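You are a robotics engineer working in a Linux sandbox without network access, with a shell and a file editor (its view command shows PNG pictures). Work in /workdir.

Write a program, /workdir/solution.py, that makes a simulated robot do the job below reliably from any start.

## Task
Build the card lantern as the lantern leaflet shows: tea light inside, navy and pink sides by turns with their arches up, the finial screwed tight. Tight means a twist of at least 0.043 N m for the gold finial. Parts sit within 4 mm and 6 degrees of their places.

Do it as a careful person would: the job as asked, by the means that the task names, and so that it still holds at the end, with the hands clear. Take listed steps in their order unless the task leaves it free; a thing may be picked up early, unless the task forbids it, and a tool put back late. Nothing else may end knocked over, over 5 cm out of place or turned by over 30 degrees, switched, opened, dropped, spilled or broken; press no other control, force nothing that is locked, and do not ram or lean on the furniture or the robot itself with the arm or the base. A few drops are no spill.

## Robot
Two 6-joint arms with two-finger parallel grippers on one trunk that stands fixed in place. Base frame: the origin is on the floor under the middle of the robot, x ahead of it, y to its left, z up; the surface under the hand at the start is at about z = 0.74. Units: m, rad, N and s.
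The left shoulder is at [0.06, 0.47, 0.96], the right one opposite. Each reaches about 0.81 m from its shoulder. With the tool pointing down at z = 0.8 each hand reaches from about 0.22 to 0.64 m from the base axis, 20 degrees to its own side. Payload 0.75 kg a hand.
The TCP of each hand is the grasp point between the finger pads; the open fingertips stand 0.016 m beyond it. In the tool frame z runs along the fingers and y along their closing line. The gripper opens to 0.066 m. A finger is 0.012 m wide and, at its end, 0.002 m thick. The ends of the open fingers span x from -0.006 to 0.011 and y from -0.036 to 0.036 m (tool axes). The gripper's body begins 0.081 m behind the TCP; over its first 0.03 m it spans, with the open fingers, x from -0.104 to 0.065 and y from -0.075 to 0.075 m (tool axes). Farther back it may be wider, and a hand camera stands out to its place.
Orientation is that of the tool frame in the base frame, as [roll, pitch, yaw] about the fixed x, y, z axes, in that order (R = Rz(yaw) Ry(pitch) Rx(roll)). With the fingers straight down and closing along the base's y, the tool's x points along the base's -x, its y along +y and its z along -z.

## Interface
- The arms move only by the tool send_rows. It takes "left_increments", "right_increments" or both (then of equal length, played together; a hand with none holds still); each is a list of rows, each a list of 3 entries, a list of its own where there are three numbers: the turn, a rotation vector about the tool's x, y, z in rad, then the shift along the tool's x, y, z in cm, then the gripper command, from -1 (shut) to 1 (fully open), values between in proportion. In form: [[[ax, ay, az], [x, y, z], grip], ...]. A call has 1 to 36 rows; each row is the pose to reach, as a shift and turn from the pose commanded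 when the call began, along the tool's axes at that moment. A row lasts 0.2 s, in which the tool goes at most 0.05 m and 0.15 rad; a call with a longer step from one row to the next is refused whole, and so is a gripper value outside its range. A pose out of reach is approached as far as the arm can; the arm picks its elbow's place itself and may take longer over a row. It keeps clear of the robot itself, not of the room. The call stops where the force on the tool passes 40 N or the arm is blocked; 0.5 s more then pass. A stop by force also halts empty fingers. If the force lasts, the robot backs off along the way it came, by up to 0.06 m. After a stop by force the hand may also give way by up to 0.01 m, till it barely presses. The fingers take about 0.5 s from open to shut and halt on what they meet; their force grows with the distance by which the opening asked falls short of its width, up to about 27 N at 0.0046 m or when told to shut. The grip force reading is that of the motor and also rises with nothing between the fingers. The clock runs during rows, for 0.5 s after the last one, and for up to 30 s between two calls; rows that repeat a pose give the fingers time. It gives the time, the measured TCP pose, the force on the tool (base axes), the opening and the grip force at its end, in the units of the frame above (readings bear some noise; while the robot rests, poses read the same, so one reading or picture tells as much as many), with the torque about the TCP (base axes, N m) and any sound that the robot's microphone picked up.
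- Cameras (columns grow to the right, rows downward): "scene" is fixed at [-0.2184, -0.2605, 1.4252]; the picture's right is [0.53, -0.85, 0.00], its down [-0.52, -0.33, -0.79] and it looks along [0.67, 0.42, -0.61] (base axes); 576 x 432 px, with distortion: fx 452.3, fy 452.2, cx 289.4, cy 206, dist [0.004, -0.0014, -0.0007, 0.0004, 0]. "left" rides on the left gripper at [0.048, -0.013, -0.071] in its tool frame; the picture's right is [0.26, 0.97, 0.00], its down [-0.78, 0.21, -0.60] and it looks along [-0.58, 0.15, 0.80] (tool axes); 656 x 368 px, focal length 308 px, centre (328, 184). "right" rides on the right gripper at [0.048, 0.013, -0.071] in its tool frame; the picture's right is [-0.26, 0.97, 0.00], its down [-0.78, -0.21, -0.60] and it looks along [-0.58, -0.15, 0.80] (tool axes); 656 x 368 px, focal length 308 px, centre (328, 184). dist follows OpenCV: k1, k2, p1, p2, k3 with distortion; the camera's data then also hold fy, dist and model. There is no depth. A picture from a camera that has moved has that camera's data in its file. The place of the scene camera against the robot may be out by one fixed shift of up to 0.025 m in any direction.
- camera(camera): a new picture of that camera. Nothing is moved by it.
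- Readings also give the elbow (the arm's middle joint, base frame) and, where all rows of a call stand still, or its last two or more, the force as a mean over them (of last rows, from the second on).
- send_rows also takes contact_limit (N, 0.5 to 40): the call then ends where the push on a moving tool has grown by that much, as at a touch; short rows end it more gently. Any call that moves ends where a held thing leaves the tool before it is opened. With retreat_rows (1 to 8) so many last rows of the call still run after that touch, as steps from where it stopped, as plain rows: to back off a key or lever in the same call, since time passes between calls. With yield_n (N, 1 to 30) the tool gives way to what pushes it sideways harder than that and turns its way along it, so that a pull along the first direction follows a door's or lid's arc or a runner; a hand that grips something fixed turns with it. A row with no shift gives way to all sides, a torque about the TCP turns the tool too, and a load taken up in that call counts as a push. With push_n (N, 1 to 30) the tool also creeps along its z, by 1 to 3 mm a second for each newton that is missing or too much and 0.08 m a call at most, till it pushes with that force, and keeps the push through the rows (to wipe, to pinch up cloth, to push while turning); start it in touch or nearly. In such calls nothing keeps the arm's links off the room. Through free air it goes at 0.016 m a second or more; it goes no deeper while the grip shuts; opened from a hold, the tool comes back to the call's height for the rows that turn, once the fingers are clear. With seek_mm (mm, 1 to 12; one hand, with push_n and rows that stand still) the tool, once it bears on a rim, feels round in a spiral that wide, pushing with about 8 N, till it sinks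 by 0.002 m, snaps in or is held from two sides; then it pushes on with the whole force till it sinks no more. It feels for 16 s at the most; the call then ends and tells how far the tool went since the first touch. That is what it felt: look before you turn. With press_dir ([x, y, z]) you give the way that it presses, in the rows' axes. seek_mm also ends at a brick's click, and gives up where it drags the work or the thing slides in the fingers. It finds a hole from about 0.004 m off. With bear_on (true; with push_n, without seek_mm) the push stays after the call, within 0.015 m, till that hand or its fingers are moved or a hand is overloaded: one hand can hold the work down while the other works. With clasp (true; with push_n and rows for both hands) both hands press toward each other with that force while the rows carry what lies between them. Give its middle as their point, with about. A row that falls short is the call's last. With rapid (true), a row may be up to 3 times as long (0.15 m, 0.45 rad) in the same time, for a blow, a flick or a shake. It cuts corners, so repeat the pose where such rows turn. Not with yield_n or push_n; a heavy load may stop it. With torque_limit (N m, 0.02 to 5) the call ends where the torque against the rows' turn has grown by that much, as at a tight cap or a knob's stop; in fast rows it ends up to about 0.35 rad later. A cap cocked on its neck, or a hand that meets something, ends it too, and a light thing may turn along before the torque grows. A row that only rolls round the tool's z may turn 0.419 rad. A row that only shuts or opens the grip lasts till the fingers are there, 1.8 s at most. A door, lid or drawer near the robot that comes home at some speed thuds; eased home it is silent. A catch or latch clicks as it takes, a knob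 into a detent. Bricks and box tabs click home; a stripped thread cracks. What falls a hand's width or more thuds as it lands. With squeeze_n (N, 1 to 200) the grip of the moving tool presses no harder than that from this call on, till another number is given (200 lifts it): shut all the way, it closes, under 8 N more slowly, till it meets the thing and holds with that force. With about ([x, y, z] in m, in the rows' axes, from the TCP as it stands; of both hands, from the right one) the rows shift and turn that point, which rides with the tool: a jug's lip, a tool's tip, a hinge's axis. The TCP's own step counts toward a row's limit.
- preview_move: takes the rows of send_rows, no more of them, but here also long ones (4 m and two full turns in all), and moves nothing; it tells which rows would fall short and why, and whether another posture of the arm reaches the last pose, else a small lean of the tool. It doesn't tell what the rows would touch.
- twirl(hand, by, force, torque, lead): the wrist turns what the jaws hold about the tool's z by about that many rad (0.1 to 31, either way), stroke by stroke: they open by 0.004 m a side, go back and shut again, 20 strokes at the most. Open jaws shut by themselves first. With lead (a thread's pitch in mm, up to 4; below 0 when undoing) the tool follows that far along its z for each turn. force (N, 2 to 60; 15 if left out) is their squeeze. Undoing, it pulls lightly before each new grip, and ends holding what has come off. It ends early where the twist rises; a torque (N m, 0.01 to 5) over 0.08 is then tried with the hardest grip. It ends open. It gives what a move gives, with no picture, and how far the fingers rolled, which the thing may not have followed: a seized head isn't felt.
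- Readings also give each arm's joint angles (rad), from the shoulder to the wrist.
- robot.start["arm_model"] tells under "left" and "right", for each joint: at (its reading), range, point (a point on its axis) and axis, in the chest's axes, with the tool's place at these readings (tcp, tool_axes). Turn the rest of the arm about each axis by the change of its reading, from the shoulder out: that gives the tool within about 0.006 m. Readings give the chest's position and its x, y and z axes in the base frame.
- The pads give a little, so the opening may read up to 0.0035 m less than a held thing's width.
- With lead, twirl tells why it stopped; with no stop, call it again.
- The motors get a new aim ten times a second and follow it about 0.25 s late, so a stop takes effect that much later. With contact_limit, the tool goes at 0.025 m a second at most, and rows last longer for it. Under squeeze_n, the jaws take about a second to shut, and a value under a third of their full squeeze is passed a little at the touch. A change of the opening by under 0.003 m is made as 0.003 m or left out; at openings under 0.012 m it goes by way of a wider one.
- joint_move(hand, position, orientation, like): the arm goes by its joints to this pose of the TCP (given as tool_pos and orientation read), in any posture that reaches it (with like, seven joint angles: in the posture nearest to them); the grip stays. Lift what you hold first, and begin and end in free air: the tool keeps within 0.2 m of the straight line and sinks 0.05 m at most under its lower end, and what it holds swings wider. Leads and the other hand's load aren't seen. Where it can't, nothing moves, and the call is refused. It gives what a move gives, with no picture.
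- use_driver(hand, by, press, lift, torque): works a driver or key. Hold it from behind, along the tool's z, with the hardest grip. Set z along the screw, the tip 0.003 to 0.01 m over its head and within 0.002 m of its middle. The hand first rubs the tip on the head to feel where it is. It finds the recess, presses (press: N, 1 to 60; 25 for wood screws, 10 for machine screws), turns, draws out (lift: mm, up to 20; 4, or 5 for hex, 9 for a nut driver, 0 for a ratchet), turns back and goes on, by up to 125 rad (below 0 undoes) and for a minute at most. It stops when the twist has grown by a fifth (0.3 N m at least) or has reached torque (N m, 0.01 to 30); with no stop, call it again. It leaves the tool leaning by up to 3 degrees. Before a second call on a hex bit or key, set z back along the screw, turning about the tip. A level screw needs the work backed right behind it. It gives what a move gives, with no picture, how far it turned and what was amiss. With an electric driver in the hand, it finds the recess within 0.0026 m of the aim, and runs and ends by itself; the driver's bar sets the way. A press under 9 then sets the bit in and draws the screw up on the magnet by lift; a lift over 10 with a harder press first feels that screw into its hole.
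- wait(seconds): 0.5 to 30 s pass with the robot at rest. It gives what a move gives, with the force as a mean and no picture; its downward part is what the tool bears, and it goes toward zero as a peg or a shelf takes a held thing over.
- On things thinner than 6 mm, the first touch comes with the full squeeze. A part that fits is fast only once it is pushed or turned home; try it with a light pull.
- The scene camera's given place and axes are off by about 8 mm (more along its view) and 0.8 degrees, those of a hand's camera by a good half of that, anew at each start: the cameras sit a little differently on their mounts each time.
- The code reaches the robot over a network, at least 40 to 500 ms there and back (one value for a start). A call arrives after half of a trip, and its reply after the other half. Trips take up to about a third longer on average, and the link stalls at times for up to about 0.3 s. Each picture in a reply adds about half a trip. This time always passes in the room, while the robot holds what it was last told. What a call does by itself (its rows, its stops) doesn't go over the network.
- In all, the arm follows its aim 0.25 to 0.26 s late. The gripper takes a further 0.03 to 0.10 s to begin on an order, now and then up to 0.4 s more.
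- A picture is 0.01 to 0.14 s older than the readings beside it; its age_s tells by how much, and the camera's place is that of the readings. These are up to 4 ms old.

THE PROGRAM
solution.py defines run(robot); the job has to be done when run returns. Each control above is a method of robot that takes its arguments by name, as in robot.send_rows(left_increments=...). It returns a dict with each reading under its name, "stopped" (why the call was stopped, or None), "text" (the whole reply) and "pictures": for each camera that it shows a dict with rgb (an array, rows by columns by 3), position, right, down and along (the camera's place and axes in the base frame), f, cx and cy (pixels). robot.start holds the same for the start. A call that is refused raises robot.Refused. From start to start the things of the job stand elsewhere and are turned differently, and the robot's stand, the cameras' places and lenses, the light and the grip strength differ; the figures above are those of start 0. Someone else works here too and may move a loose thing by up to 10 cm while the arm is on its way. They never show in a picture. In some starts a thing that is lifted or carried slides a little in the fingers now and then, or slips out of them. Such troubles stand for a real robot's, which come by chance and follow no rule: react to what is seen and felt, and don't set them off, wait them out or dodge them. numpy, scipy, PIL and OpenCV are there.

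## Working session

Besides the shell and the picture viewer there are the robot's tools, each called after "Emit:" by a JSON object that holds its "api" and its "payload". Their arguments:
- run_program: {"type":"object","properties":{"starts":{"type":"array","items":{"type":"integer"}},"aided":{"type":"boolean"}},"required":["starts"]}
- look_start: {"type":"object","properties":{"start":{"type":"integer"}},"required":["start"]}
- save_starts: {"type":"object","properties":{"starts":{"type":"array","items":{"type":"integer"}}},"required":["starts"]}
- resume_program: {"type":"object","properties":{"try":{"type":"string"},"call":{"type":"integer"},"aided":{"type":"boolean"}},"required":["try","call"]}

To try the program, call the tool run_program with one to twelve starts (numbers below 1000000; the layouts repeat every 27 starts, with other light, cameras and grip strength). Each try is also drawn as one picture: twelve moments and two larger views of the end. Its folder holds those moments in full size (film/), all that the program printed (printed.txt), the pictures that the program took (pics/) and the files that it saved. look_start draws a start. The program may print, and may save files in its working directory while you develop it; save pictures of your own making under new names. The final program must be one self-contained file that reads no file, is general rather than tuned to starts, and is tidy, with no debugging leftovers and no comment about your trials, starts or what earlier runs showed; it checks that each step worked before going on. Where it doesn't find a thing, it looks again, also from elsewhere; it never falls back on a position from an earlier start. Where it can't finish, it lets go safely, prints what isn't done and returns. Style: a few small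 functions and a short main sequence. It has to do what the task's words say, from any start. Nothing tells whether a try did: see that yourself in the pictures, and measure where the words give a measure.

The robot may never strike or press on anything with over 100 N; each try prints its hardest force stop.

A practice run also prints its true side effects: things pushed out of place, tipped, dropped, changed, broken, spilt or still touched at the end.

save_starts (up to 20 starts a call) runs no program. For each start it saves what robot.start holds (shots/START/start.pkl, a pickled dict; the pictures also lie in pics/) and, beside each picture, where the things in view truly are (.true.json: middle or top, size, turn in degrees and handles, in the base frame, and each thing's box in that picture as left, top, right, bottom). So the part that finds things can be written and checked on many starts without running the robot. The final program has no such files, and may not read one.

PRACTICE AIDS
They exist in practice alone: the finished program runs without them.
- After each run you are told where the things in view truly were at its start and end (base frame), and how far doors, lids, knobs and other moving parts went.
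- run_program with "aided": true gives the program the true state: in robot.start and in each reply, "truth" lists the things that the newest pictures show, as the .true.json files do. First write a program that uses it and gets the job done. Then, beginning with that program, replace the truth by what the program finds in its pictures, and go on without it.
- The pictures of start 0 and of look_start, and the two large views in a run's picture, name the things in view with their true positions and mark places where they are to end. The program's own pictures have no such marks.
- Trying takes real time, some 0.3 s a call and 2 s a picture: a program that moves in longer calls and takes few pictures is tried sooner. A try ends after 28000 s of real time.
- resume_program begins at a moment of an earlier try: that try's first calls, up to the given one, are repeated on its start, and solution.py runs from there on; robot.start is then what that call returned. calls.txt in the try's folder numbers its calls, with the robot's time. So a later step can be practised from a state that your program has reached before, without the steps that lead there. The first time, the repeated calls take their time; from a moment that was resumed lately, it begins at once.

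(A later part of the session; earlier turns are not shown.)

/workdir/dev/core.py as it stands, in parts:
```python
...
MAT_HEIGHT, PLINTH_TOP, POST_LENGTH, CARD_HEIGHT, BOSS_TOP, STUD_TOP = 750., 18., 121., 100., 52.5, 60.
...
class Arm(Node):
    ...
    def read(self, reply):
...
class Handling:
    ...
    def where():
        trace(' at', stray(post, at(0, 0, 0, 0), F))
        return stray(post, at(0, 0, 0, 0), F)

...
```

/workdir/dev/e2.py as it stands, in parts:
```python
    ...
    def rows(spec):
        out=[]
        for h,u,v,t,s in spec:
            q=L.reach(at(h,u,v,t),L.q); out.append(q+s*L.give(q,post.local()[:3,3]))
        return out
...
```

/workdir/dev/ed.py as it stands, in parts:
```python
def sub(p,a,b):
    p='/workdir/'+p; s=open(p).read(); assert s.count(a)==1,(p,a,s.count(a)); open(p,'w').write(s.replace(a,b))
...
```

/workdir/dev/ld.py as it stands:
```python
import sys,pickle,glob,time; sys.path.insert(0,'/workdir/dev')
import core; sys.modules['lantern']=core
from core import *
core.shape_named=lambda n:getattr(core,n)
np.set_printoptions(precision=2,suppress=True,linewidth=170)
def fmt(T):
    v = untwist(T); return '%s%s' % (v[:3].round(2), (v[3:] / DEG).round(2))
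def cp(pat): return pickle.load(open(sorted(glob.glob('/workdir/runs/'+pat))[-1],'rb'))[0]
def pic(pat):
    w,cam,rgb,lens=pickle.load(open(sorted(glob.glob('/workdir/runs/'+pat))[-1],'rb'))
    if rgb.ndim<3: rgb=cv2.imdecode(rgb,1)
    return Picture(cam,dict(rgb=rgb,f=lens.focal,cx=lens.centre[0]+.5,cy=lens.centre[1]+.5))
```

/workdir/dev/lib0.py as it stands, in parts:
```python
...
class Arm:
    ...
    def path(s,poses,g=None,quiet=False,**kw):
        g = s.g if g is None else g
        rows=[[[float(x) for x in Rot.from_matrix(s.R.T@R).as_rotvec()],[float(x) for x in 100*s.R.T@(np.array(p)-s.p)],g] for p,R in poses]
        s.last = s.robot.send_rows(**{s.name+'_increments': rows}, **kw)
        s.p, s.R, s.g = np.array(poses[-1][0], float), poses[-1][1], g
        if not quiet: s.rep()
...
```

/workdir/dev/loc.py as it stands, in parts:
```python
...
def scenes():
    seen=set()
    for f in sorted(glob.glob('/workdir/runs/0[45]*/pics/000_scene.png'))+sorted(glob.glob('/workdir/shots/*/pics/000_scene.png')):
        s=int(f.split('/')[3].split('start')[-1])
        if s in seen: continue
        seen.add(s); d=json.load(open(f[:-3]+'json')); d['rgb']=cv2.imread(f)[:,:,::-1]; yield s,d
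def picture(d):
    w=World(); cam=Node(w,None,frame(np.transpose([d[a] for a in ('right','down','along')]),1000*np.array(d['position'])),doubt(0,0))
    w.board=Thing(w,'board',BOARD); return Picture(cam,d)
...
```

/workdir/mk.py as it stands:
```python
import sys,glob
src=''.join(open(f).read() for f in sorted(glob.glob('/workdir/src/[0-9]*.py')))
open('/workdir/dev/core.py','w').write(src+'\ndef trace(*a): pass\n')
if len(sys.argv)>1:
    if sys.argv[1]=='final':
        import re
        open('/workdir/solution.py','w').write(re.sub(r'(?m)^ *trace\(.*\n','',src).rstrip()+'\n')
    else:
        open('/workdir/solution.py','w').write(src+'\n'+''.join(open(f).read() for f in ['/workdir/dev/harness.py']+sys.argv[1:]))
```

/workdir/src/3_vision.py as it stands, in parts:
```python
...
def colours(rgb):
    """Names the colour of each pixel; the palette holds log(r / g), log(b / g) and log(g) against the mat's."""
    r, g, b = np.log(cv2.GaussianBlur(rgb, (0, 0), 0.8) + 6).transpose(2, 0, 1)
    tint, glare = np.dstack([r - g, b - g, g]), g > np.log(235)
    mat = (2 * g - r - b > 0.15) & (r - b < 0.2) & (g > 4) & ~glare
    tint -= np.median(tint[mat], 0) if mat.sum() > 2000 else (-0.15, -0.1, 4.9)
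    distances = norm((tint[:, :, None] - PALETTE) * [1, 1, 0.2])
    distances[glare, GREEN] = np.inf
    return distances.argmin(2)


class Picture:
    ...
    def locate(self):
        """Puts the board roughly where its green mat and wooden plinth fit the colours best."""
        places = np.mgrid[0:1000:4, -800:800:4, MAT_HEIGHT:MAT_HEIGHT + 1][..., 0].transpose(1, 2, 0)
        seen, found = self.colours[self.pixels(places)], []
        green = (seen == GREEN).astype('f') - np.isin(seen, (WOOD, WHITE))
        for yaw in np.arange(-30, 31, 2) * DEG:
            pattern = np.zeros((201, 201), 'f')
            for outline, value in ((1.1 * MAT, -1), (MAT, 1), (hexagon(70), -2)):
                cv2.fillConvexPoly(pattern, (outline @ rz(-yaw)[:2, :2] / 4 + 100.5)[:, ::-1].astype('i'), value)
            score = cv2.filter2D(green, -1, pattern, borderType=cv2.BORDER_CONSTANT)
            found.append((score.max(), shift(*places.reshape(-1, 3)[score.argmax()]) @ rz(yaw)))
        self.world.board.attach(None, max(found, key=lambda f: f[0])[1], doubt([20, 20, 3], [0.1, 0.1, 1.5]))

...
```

```bash
cd /workdir && cat dev/loc.py; cat dev/locstress.py; ls shots | tr '\n' ' '; cat dev/pp.py
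```

```text
import sys; sys.path.insert(0,'/workdir/dev')
from ld import *
import json
Y0={**{k:10 for k in range(27)},1:-40,4:-40,6:-40,8:-40,9:60,13:-90,22:-90,17:110,19:110,21:110,25:110}
def scenes():
    seen=set()
    for f in sorted(glob.glob('/workdir/runs/0[45]*/pics/000_scene.png'))+sorted(glob.glob('/workdir/shots/*/pics/000_scene.png')):
        s=int(f.split('/')[3].split('start')[-1])
        if s in seen: continue
        seen.add(s); d=json.load(open(f[:-3]+'json')); d['rgb']=cv2.imread(f)[:,:,::-1]; yield s,d
def picture(d):
    w=World(); cam=Node(w,None,frame(np.transpose([d[a] for a in ('right','down','along')]),1000*np.array(d['position'])),doubt(0,0))
    w.board=Thing(w,'board',BOARD); return Picture(cam,d)
if __name__=='__main__':
    n=0
    for s,d in scenes():
        p=picture(d); p.locate(); T=p.world.board.pose(); e=T[:2,3]-[501,Y0[s%27]]; n+=1
        r, g, b = np.log(cv2.GaussianBlur(p.rgb, (0, 0), 0.8) + 6).transpose(2, 0, 1)
        mat=(2 * g - r - b > 0.15) & (r - b < 0.2) & (g > 4)
        u=p.pixels(np.mgrid[300:620:10,Y0[s%27]-300:Y0[s%27]+300:10,750:751].reshape(3,-1).T); u=(np.clip(u[0]-1,0,431),np.clip(u[1]-1,0,575))
        v=(2*g-r-b)[u]
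        if norm(e)>27 or abs(heading(T[:,0]))>2.5 or mat.sum()<5000: print(s,e,heading(T[:,0]).round(),mat.sum(),'green 75%% %.2f'%np.percentile(v,75),np.median(np.dstack([r-g,b-g,g])[u][v>np.percentile(v,60)],0))
    print(n)
import sys; sys.path.insert(0,'/workdir/dev')
from loc import *
from multiprocessing import Pool
cv2.setNumThreads(1)
def job(a):
    s,d=a; rng=np.random.default_rng(s); out=[]; rgb=d['rgb']
    for k in range(6):
        gain=np.exp(rng.uniform(-.25,.25))*np.exp(rng.uniform(-.05,.05,3))
        d['rgb']=np.clip(rgb*gain,0,255).astype('uint8')
        p=picture(d); p.locate(); T=p.world.board.pose(); e=T[:2,3]-[501,Y0[s%27]]
        out.append((s,gain.round(2),e.round(),round(heading(T[:,0]))))
    return out
if __name__=='__main__':
    R=[r for o in Pool(4).map(job,list(scenes())) for r in o]
    bad=[r for r in R if norm(r[2])>55 or abs(r[3])>4]; print(len(R),len(bad)); [print(*b) for b in bad[:12]]
0 1 10 11 12 13 14 15 16 17 18 19 2 20 21 22 23 24 25 26 3 337 4 5 6 7 8 9 import sys,cv2,glob,numpy as np
run=sorted(glob.glob('/workdir/runs/%s*'%sys.argv[1]))[0]; sc=float(sys.argv[2]); cols=int(sys.argv[3]); ims=[]
for a in sys.argv[4:]:
    v=[int(x) for x in a.split(',')]; im=cv2.imread(glob.glob(run+'/pics/%03d_*.png'%v[0])[0])[::-1,::-1]
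    if len(v)>1: im=im[v[2]:v[2]+v[4],v[1]:v[1]+v[3]]
    im=cv2.resize(im,None,fx=sc,fy=sc,interpolation=cv2.INTER_AREA if sc<1 else cv2.INTER_CUBIC); cv2.putText(im,str(v[0]),(5,20),0,.6,(0,255,255),2); ims.append(im)
h,w=max(i.shape[0] for i in ims),max(i.shape[1] for i in ims)
ims=[np.pad(i,((0,h-i.shape[0]),(0,w-i.shape[1]),(0,0))) for i in ims]
while len(ims)%cols: ims.append(np.zeros_like(ims[0]))
cv2.imwrite('/workdir/dev/a.png',np.vstack([np.hstack(ims[i:i+cols]) for i in range(0,len(ims),cols)]))
```

Emit:
{"api": "save_starts", "payload": {"starts": [5000,5001,5002,5003,5004,5005,5006,5007,5008,5009,5010,5011,5012,5013,5014,5015,5016,5017,5018,5019]}}

```text
shots/5000: start.pkl, pics/000_scene.true.json, pics/000_right.true.json, pics/000_left.true.json
shots/5001: start.pkl, pics/000_scene.true.json, pics/000_right.true.json, pics/000_left.true.json
shots/5002: start.pkl, pics/000_scene.true.json, pics/000_right.true.json, pics/000_left.true.json
shots/5003: start.pkl, pics/000_scene.true.json, pics/000_right.true.json, pics/000_left.true.json
shots/5004: start.pkl, pics/000_scene.true.json, pics/000_right.true.json, pics/000_left.true.json
shots/5005: start.pkl, pics/000_scene.true.json, pics/000_right.true.json, pics/000_left.true.json
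shots/5006: start.pkl, pics/000_scene.true.json, pics/000_right.true.json, pics/000_left.true.json
shots/5007: start.pkl, pics/000_scene.true.json, pics/000_right.true.json, pics/000_left.true.json
shots/5008: start.pkl, pics/000_scene.true.json, pics/000_right.true.json, pics/000_left.true.json
shots/5009: start.pkl, pics/000_scene.true.json, pics/000_right.true.json, pics/000_left.true.json
shots/5010: start.pkl, pics/000_scene.true.json, pics/000_right.true.json, pics/000_left.true.json
shots/5011: start.pkl, pics/000_scene.true.json, pics/000_right.true.json, pics/000_left.true.json
shots/5012: start.pkl, pics/000_scene.true.json, pics/000_right.true.json, pics/000_left.true.json
shots/5013: start.pkl, pics/000_scene.true.json, pics/000_right.true.json, pics/000_left.true.json
shots/5014: start.pkl, pics/000_scene.true.json, pics/000_right.true.json, pics/000_left.true.json
shots/5015: start.pkl, pics/000_scene.true.json, pics/000_right.true.json, pics/000_left.true.json
shots/5016: start.pkl, pics/000_scene.true.json, pics/000_right.true.json, pics/000_left.true.json
shots/5017: start.pkl, pics/000_scene.true.json, pics/000_right.true.json, pics/000_left.true.json
shots/5018: start.pkl, pics/000_scene.true.json, pics/000_right.true.json, pics/000_left.true.json
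shots/5019: start.pkl, pics/000_scene.true.json, pics/000_right.true.json, pics/000_left.true.json
```

Emit:
{"api": "save_starts", "payload": {"starts": [5020,5021,5022,5023,5024,5025,5026,5027,5028,5029,5030,5031,5032,5033,5034,5035,5036,5037,5038,5039]}}

```text
shots/5020: start.pkl, pics/000_scene.true.json, pics/000_right.true.json, pics/000_left.true.json
shots/5021: start.pkl, pics/000_scene.true.json, pics/000_right.true.json, pics/000_left.true.json
shots/5022: start.pkl, pics/000_scene.true.json, pics/000_right.true.json, pics/000_left.true.json
shots/5023: start.pkl, pics/000_scene.true.json, pics/000_right.true.json, pics/000_left.true.json
shots/5024: start.pkl, pics/000_scene.true.json, pics/000_right.true.json, pics/000_left.true.json
shots/5025: start.pkl, pics/000_scene.true.json, pics/000_right.true.json, pics/000_left.true.json
shots/5026: start.pkl, pics/000_scene.true.json, pics/000_right.true.json, pics/000_left.true.json
shots/5027: start.pkl, pics/000_scene.true.json, pics/000_right.true.json, pics/000_left.true.json
shots/5028: start.pkl, pics/000_scene.true.json, pics/000_right.true.json, pics/000_left.true.json
shots/5029: start.pkl, pics/000_scene.true.json, pics/000_right.true.json, pics/000_left.true.json
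shots/5030: start.pkl, pics/000_scene.true.json, pics/000_right.true.json, pics/000_left.true.json
shots/5031: start.pkl, pics/000_scene.true.json, pics/000_right.true.json, pics/000_left.true.json
shots/5032: start.pkl, pics/000_scene.true.json, pics/000_right.true.json, pics/000_left.true.json
shots/5033: start.pkl, pics/000_scene.true.json, pics/000_right.true.json, pics/000_left.true.json
shots/5034: start.pkl, pics/000_scene.true.json, pics/000_right.true.json, pics/000_left.true.json
shots/5035: start.pkl, pics/000_scene.true.json, pics/000_right.true.json, pics/000_left.true.json
shots/5036: start.pkl, pics/000_scene.true.json, pics/000_right.true.json, pics/000_left.true.json
shots/5037: start.pkl, pics/000_scene.true.json, pics/000_right.true.json, pics/000_left.true.json
shots/5038: start.pkl, pics/000_scene.true.json, pics/000_right.true.json, pics/000_left.true.json
shots/5039: start.pkl, pics/000_scene.true.json, pics/000_right.true.json, pics/000_left.true.json
```

Emit:
{"api": "save_starts", "payload": {"starts": [5040,5041,5042,5043,5044,5045,5046,5047,5048,5049,5050,5051,5052,5053,5054,5055,5056,5057,5058,5059]}}

```text
shots/5040: start.pkl, pics/000_scene.true.json, pics/000_right.true.json, pics/000_left.true.json
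shots/5041: start.pkl, pics/000_scene.true.json, pics/000_right.true.json, pics/000_left.true.json
shots/5042: start.pkl, pics/000_scene.true.json, pics/000_right.true.json, pics/000_left.true.json
shots/5043: start.pkl, pics/000_scene.true.json, pics/000_right.true.json, pics/000_left.true.json
shots/5044: start.pkl, pics/000_scene.true.json, pics/000_right.true.json, pics/000_left.true.json
shots/5045: start.pkl, pics/000_scene.true.json, pics/000_right.true.json, pics/000_left.true.json
shots/5046: start.pkl, pics/000_scene.true.json, pics/000_right.true.json, pics/000_left.true.json
shots/5047: start.pkl, pics/000_scene.true.json, pics/000_right.true.json, pics/000_left.true.json
shots/5048: start.pkl, pics/000_scene.true.json, pics/000_right.true.json, pics/000_left.true.json
shots/5049: start.pkl, pics/000_scene.true.json, pics/000_right.true.json, pics/000_left.true.json
shots/5050: start.pkl, pics/000_scene.true.json, pics/000_right.true.json, pics/000_left.true.json
shots/5051: start.pkl, pics/000_scene.true.json, pics/000_right.true.json, pics/000_left.true.json
shots/5052: start.pkl, pics/000_scene.true.json, pics/000_right.true.json, pics/000_left.true.json
shots/5053: start.pkl, pics/000_scene.true.json, pics/000_right.true.json, pics/000_left.true.json
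shots/5054: start.pkl, pics/000_scene.true.json, pics/000_right.true.json, pics/000_left.true.json
shots/5055: start.pkl, pics/000_scene.true.json, pics/000_right.true.json, pics/000_left.true.json
shots/5056: start.pkl, pics/000_scene.true.json, pics/000_right.true.json, pics/000_left.true.json
shots/5057: start.pkl, pics/000_scene.true.json, pics/000_right.true.json, pics/000_left.true.json
shots/5058: start.pkl, pics/000_scene.true.json, pics/000_right.true.json, pics/000_left.true.json
shots/5059: start.pkl, pics/000_scene.true.json, pics/000_right.true.json, pics/000_left.true.json
```

```bash
cd /workdir && python mk.py && python dev/loc.py; cat runs/058_start343/printed.txt; ls runs/058_start343/pics | grep png | tr '\n' ' ' | cut -c1-3000
```

```text
7 [  3. -38.] 0.0 36355 green 75% 0.28 [-0.2  -0.09  4.91]
9 [-17. -24.] 0.0 20674 green 75% 0.27 [-0.22 -0.05  4.87]
14 [27. -6.] 0.0 15533 green 75% 0.26 [-0.15 -0.12  4.91]
23 [-9. 34.] -2.0 24873 green 75% 0.26 [-0.15 -0.11  4.88]
101 [19. 30.] 2.0 6540 green 75% 0.22 [-0.16 -0.08  4.85]
104 [27. 10.] 0.0 18267 green 75% 0.27 [-0.15 -0.13  4.78]
106 [-33. -10.] 0.0 22820 green 75% 0.26 [-0.16 -0.11  4.82]
26 [-25.  26.] 2.0 8366 green 75% 0.22 [-0.13 -0.12  4.96]
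200 [27. 10.] 0.0 21153 green 75% 0.26 [-0.15 -0.12  4.94]
202 [-29. -30.] 0.0 22452 green 75% 0.26 [-0.17 -0.09  4.9 ]
203 [-25. -22.] 2.0 15729 green 75% 0.23 [-0.14 -0.11  4.74]
204 [27. 10.] -2.0 22316 green 75% 0.22 [-0.13 -0.09  4.85]
206 [ -9. -42.] 0.0 25860 green 75% 0.24 [-0.17 -0.08  4.83]
210 [-9. 34.] 2.0 23442 green 75% 0.25 [-0.15 -0.1   4.89]
303 [ 23. -16.] 0.0 10842 green 75% 0.26 [-0.17 -0.09  4.93]
305 [27. -8.] 0.0 18729 green 75% 0.28 [-0.17 -0.11  4.81]
313 [-29.  10.] 0.0 11792 green 75% 0.22 [-0.15 -0.07  4.87]
314 [-45.  -2.] 0.0 26698 green 75% 0.25 [-0.14 -0.12  4.83]
325 [-1. 40.] 0.0 34095 green 75% 0.23 [-0.14 -0.1   4.88]
372 [ 15. -26.] 0.0 9356 green 75% 0.24 [-0.18 -0.06  4.75]
5001 [-273.  -96.] -26.0 6399 green 75% 0.17 [-0.08 -0.13  5.02]
5004 [  3. -28.] 0.0 16266 green 75% 0.25 [-0.15 -0.1   4.99]
5008 [ 27. -22.] 0.0 33390 green 75% 0.28 [-0.19 -0.09  4.84]
5016 [ 27. -14.] 0.0 7461 green 75% 0.17 [-0.01 -0.17  4.94]
5020 [31. -6.] 0.0 31142 green 75% 0.22 [-0.15 -0.07  4.87]
5022 [-21.  22.] 2.0 23593 green 75% 0.23 [-0.12 -0.11  4.96]
5025 [47. -6.] 2.0 11827 green 75% 0.25 [-0.11 -0.15  4.81]
5029 [19. 26.] 0.0 6394 green 75% 0.21 [-0.12 -0.12  4.96]
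5035 [-29.   6.] -2.0 25633 green 75% 0.24 [-0.17 -0.07  4.94]
5037 [27.  2.] 2.0 31558 green 75% 0.28 [-0.16 -0.12  4.81]
5041 [-17.  30.] -2.0 37953 green 75% 0.23 [-0.12 -0.12  4.99]
5048 [27. 10.] 0.0 22533 green 75% 0.21 [-0.08 -0.14  4.81]
5050 [-21.  24.] 0.0 16950 green 75% 0.24 [-0.14 -0.1   4.78]
5054 [-13.  -6.] 0.0 3876 green 75% 0.24 [-0.12 -0.12  4.73]
5056 [-29. -10.] 2.0 26131 green 75% 0.24 [-0.12 -0.13  4.84]
5058 [ -5. -28.] 0.0 39314 green 75% 0.24 [-0.14 -0.11  4.8 ]
143
Once more, since the pink side is not between the fingers.
Once more, since there is no way to take the pink side.
Once more, since there is no way to take the pink side.
Once more, since there is no way to take the pink side.
Once more, since there is no way to take the pink side.
Once more, since there is no way to take the pink side.
Once more, since there is no way to take the pink side.
Once more, since there is no way to take the pink side.
Stopped, since the pink side could not be set. Not done: pink side, pink side, pink side, crown ring, roof, finial.
000_left.png 000_right.png 000_scene.png 010_left.png 013_left.png 016_left.png 019_left.png 022_left.png 026_right.png 029_right.png 031_right.png 037_left.png 050_left.png 059_left.png 063_left.png 071_left.png 083_left.png 086_left.png 093_left.png 104_left.png 108_left.png 115_left.png 127_left.png 129_left.png 136_left.png 148_left.png 150_left.png 161_left.png 174_left.png 176_left.png 186_left.png 196_left.png 200_right.png 212_left.png 216_left.png 218_left.png 221_left.png 225_left.png 227_right.png 237_left.png 242_left.png 244_left.png 246_left.png 250_left.png 252_right.png 260_left.png 275_right.png 280_right.png 282_right.png 284_right.png 288_right.png 291_right.png 304_left.png 317_right.png 321_right.png 324_right.png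 326_right.png 330_right.png 332_right.png 335_left.png 339_left.png 
```

```bash
cd /workdir && cat > dev/v.py <<'E'
import sys; sys.path.insert(0,'/workdir/dev')
from loc import *
D=dict(scenes()); rows=[]
for s in (5001,5016,337,5058):
    p=picture(D[s]); r,g,b=np.log(cv2.GaussianBlur(p.rgb,(0,0),.8)+6).transpose(2,0,1)
    f=lambda v,lo,hi: cv2.applyColorMap((np.clip((v-lo)/(hi-lo),0,1)*255).astype('uint8'),cv2.COLORMAP_JET)
    rows.append(np.hstack([p.rgb[:,:,::-1].astype('uint8'),f(2*g-r-b,-.2,.4),f(g-r,-.4,.3)]))
cv2.imwrite('dev/a.png',cv2.resize(np.vstack(rows),None,fx=.7,fy=.7,interpolation=cv2.INTER_AREA))
E
python dev/v.py
```

```text
(no output)
```

View /workdir/dev/a.png

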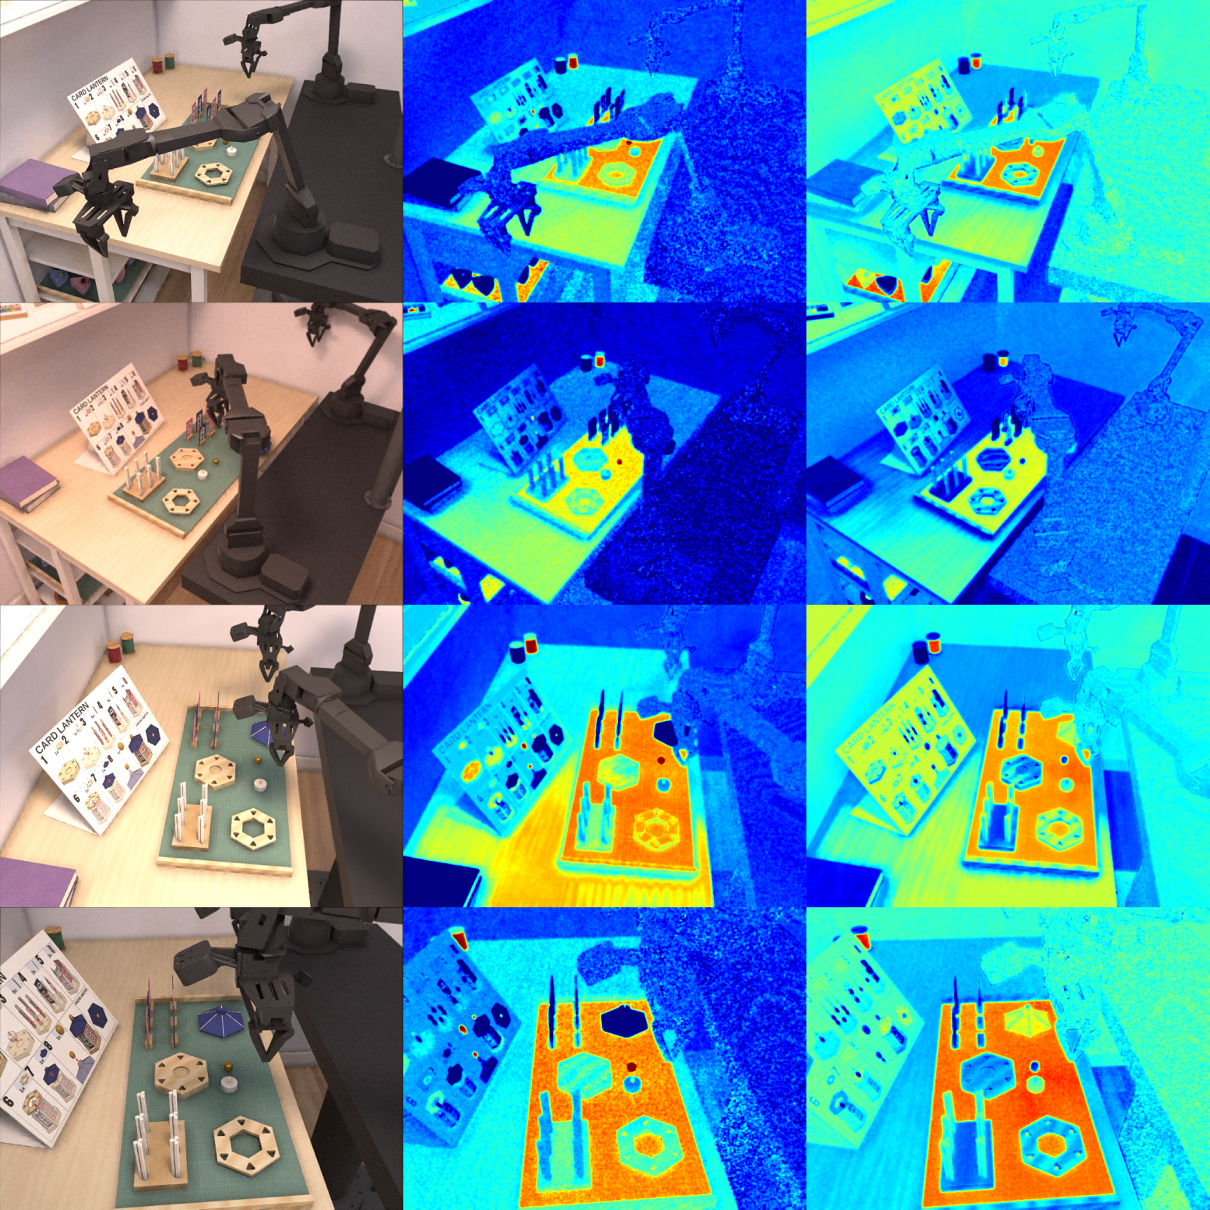

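```bash
cd /workdir && python - <<'E'
import sys; sys.path.insert(0,'dev')
from ed import sub
sub('src/3_vision.py','''    mat = (2 * g - r - b > 0.15) & (r - b < 0.2) & (g > 4) & ~glare
    tint -= np.median(tint[mat], 0) if mat.sum() > 2000 else (-0.15, -0.1, 4.9)
''','''    green = cv2.GaussianBlur(np.where((g > 4) & ~glare, 3 * g - 2 * r - b, -0.3), (0, 0), 2)
    mat = green > np.percentile(green, 99.3) - 0.1
    tint -= np.clip(np.median(tint[mat], 0), (-0.35, -0.3, 4.2), (0.05, 0.1, 5.4))
''')
E
python mk.py && python dev/loc.py | awk '{ if (1) print }' | tail -42 | cut -c1-40 | paste - - - ; python dev/locstress.py
```

```text
7 [  3. -38.] 0.0 36355 green 75% 0.28 [	9 [-17. -24.] 0.0 20674 green 75% 0.27 [	14 [27. -6.] 0.0 15533 green 75% 0.26 [-
23 [-9. 34.] -2.0 24873 green 75% 0.26 [	101 [19. 30.] 2.0 6540 green 75% 0.22 [-	104 [27. 10.] 0.0 18267 green 75% 0.27 [
106 [-33. -10.] 0.0 22820 green 75% 0.26	26 [-25.  26.] 2.0 8366 green 75% 0.22 [	200 [27. 10.] 0.0 21153 green 75% 0.26 [
202 [-29. -30.] 0.0 22452 green 75% 0.26	203 [-25. -22.] 2.0 15729 green 75% 0.23	204 [27. 10.] -2.0 22316 green 75% 0.22 
206 [ -9. -42.] 0.0 25860 green 75% 0.24	210 [-9. 34.] 2.0 23442 green 75% 0.25 [	303 [ 23. -16.] 0.0 10842 green 75% 0.26
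305 [27. -8.] 0.0 18729 green 75% 0.28 [	313 [-29.   6.] 0.0 11792 green 75% 0.22	314 [-45.  -2.] 2.0 26698 green 75% 0.25
325 [-1. 40.] 0.0 34095 green 75% 0.23 [	372 [ 15. -26.] 0.0 9356 green 75% 0.24 	5001 [-273.  -96.] -26.0 6399 green 75% 
5004 [  3. -28.] 0.0 16266 green 75% 0.2	5008 [ 27. -22.] 0.0 33390 green 75% 0.2	5016 [ 27. -14.] 0.0 7461 green 75% 0.17
5020 [31. -6.] 0.0 31142 green 75% 0.22 	5022 [-25.  22.] 2.0 23593 green 75% 0.2	5025 [47. -6.] 2.0 11827 green 75% 0.25 
5029 [19. 30.] 0.0 6394 green 75% 0.21 [	5035 [-29.   6.] -2.0 25633 green 75% 0.	5037 [27.  2.] 2.0 31558 green 75% 0.28 
5041 [-17.  30.] -2.0 37953 green 75% 0.	5048 [27. 10.] 0.0 22533 green 75% 0.21 	5050 [-21.  24.] 0.0 16950 green 75% 0.2
5054 [-13.  -6.] 0.0 3876 green 75% 0.24	5056 [-29. -10.] 2.0 26131 green 75% 0.2	5058 [ -5. -28.] 0.0 39314 green 75% 0.2
143		
858 2
5001 [0.9  0.84 0.88] [-273.  -96.] -26
5001 [1.03 0.99 0.99] [-273.  -96.] -26
```

```bash
cd /workdir && python - <<'E'
import sys; sys.path.insert(0,'dev')
from ed import sub
sub('src/3_vision.py','''        places = np.mgrid[0:1000:4, -800:800:4, MAT_HEIGHT:MAT_HEIGHT + 1][..., 0].transpose(1, 2, 0)
''','''        places = np.mgrid[240:760:4, -700:700:4, MAT_HEIGHT:MAT_HEIGHT + 1][..., 0].transpose(1, 2, 0)
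''')
sub('src/3_vision.py','''            score = cv2.filter2D(green, -1, pattern, borderType=cv2.BORDER_CONSTANT)
''','''            score = cv2.filter2D(green, -1, pattern, borderType=cv2.BORDER_CONSTANT) * (places[..., 0] > 380)
''')
E
python mk.py && python dev/loc.py | awk -F'[][]' '{split($2,a," "); if (a[1]^2+a[2]^2>35^2) print}' | cut -c1-40 ; python dev/locstress.py; python dev/pp.py 058_start343 0.6 3 317 321 324 326 330 332 335 339
```

```text
7 [  3. -38.] 0.0 36355 green 75% 0.28 [
23 [-9. 34.] -2.0 24873 green 75% 0.26 [
101 [19. 30.] 2.0 6540 green 75% 0.22 [-
202 [-25. -30.] 0.0 22452 green 75% 0.26
206 [ -9. -42.] 0.0 25860 green 75% 0.24
210 [-9. 34.] 2.0 23442 green 75% 0.25 [
314 [-45.  -2.] 2.0 26698 green 75% 0.25
325 [-1. 40.] 0.0 34095 green 75% 0.23 [
5025 [47. -6.] 2.0 11827 green 75% 0.25 
5029 [19. 30.] 0.0 6394 green 75% 0.21 [
858 0
```

View /workdir/dev/a.png

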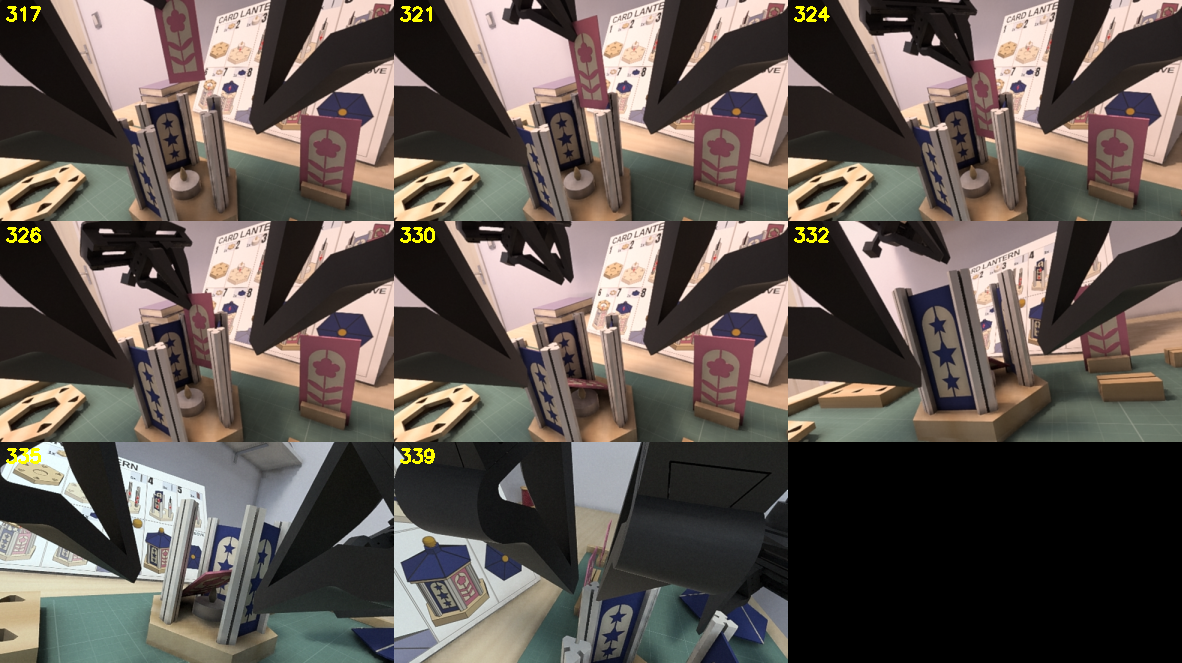

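```bash
cd /workdir && python dev/pp.py 058_start343 2.6 4 321,240,20,150,280 324,240,20,150,280 326,240,20,150,280 330,240,20,150,280; sed -n 1,3p runs/058_start343/calls.txt | cut -c1-300; grep -n "" runs/058_start343/calls.txt | sed -n 255,300p | cut -c1-160
```

```text
1 1.5 s send_rows
2 2.5 s joint_move
3 5.9 s send_rows
255:255 617.5 s send_rows
256:256 622.7 s send_rows
257:257 633.2 s send_rows
258:258 634.9 s send_rows
259:259 635.2 s camera
260:260 637.2 s send_rows
261:261 645.0 s send_rows
262:262 647.8 s send_rows
263:263 648.9 s send_rows
264:264 649.9 s send_rows
265:265 651.4 s send_rows
266:266 652.8 s send_rows
267:267 655.7 s send_rows
268:268 658.7 s send_rows
269:269 663.2 s send_rows
270:270 665.5 s send_rows
271:271 665.8 s camera
272:272 668.5 s send_rows
273:273 670.9 s send_rows
274:274 678.2 s send_rows
275:275 678.5 s camera
276:276 684.2 s send_rows
277:277 684.6 s camera
278:278 688.5 s send_rows
279:279 688.9 s camera
280:280 690.6 s send_rows
281:281 692.1 s send_rows
282:282 694.7 s send_rows
283:283 695.0 s camera
284:284 700.4 s send_rows
285:285 700.7 s camera
286:286 713.4 s send_rows
287:287 715.5 s send_rows
288:288 715.8 s camera
289:289 718.3 s send_rows
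290:290 727.8 s send_rows
291:291 728.1 s camera
292:292 731.0 s send_rows
293:293 732.1 s send_rows
294:294 733.2 s send_rows
295:295 734.2 s send_rows
296:296 735.4 s send_rows
297:297 736.8 s send_rows
298:298 738.9 s send_rows
299:299 741.4 s send_rows
300:300 749.5 s send_rows
```

View /workdir/dev/a.png

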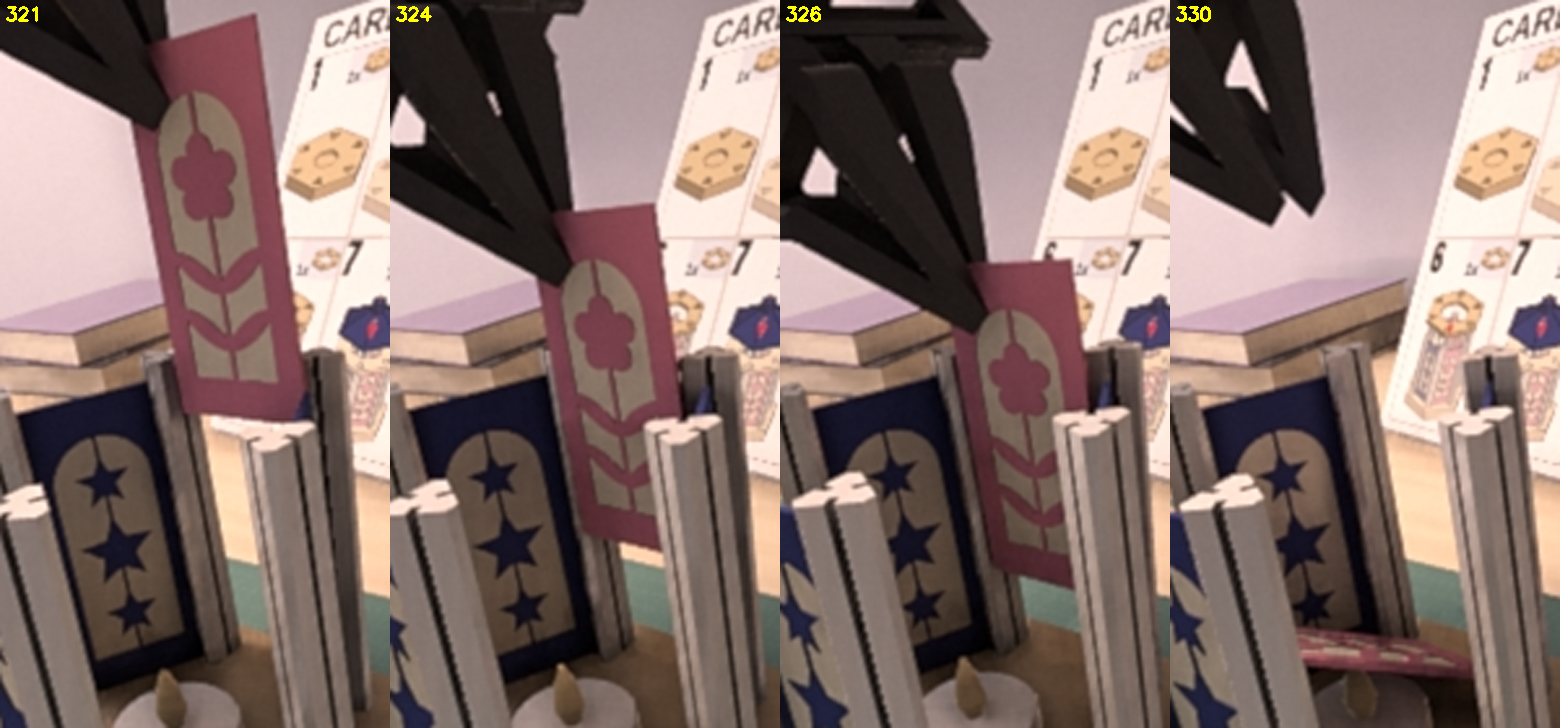

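```bash
cd /workdir && grep -h " depth" runs/045_start204/printed.txt | head -4; python - <<'E'
import glob,re,numpy as np
rows=[]
for f in sorted(glob.glob('/workdir/runs/0[45]*/printed.txt')):
    L=open(f).read().split('\n')
    for i,l in enumerate(L):
        if ' depth' in l:
            v=[float(x) for x in re.findall(r'-?\d+\.?\d*',l.split('depth')[1])]
            if len(v)==10 and 'True' in l:
                rows.append((f.split('/')[3],v[2],v[0]-v[7],v[3]-v[9],v[6],v[8]))
A=np.array([r[1:] for r in rows]); print(len(A))
for lo,hi in ((75,120),(44,75),(0,44)):
    m=(A[:,0]>lo)&(A[:,0]<=hi); e=m&(A[:,3:].min(1)>1.3)
    print(lo,m.sum(),e.sum(),'engaged |off| pct',np.percentile(np.abs(A[e,1:3]).max(1),[50,90,99,100]).round(2),'others',np.percentile(np.abs(A[m&~e,1:3]).max(1),[10,50,90,100]).round(2))
for r in rows:
    if max(abs(r[2]),abs(r[3]))>2.5: print(r[0],np.round(r[1:],1))
E
```

```text
[180 428s]  depth True [ -0.02  23.29  87.71   0.06 -22.71  87.49] [ 3.07 -1.17 -0.88  0.44]
[182 434s]  depth True [ -0.06  22.88  52.15  -0.01 -23.12  52.12] [ 0.71 -1.63  2.02 -0.93]
[184 440s]  depth True [  1.15  22.45  32.04   1.2  -23.55  32.25] [1.95 0.   3.46 1.48]
[208 503s]  depth True [  0.51  24.11  88.59   0.53 -21.89  88.49] [ 2.88 -0.2   0.03 -0.58]
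916
75 278 91 engaged |off| pct [0.8  1.57 2.76 3.07] others [0.51 1.31 2.92 6.39]
44 319 199 engaged |off| pct [0.75 1.52 2.45 3.24] others [0.28 0.95 2.16 3.51]
0 319 219 engaged |off| pct [0.74 1.54 2.28 2.84] others [0.2  0.76 1.63 2.46]
040_start10 [86.2 -4.2 -1.6 -0.2 -0. ]
040_start10 [90.   0.3  2.5  2.8  0.2]
040_start10 [89.4 -0.5 -2.5  2.8 -0.1]
040_start17 [89.6 -2.2 -2.9  3.1  0.1]
040_start2 [90.2  0.8  2.5  2.6  0.1]
040_start4 [92.7 -6.4 -3.4  3.8  0. ]
040_start4 [87.1  0.4 -2.7  1.9  0.5]
040_start5 [92.3 -0.5 -2.9  2.9 -0. ]
040_start7 [89.7  4.1  3.6  3.4  0.1]
040_start9 [88.2  1.6  3.1  3.2 -0.8]
041_start11 [87.3  2.1  4.9  2.8 -0.7]
041_start12 [87.   3.7  3.7  5.2 -0.7]
041_start15 [32.1  2.6  2.3  1.4  3.1]
041_start15 [87.6  0.5  3.   2.7  0.1]
041_start16 [31.2 -1.8 -2.8  2.7  2.1]
041_start18 [88.6 -0.1 -2.6  2.3  0.1]
041_start23 [89.5  0.6  3.3  1.9  0.2]
041_start24 [87.7  1.2  3.1  3.9 -0.8]
041_start8 [54.2  0.1  2.6  2.6  0.1]
041_start8 [90.1  0.4  2.6  2.9 -0. ]
042_start100 [89.   1.2  3.5  3.6 -0.6]
042_start100 [87.9 -0.6 -3.1  2.6  4.4]
042_start101 [89.1  1.4  3.4  3.3 -0.6]
042_start101 [89.3 -1.3 -2.9  1.8  0.2]
042_start102 [54.2 -0.   3.1 -0.1  2. ]
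042_start102 [89.8 -0.2 -2.7  2.5  2.5]
042_start102 [88.9  3.3  0.4  0.1  0.2]
042_start102 [52.8  0.6  2.5  3.1 -2.9]
042_start103 [90.3  1.6  3.4  3.4 -0.3]
042_start104 [90.3  1.9  3.3  3.9 -0.9]
042_start104 [89.7 -1.  -2.6  2.8  0.1]
042_start106 [89.8  2.1  4.2  3.9 -1. ]
042_start107 [90.4 -2.3 -2.8  3.1  0.1]
042_start18 [56.2 -1.5 -3.5  2.8 -0.9]
045_start201 [89.4  2.   3.1  2.2 -0.6]
045_start204 [88.3 -4.2 -1.1 -1.3  0.7]
045_start207 [89.7  1.8  2.9  3.6 -1.1]
045_start207 [54.8 -1.1 -2.7  2.9 -0.3]
045_start207 [89.3  2.9 -0.1  2.6  0.1]
045_start207 [88.6  1.5  3.9  2.6  0.2]
049_start204 [52.   1.   3.2  1.4  2.1]
050_start204 [53.6  0.5  2.8  2.1  0.2]
```

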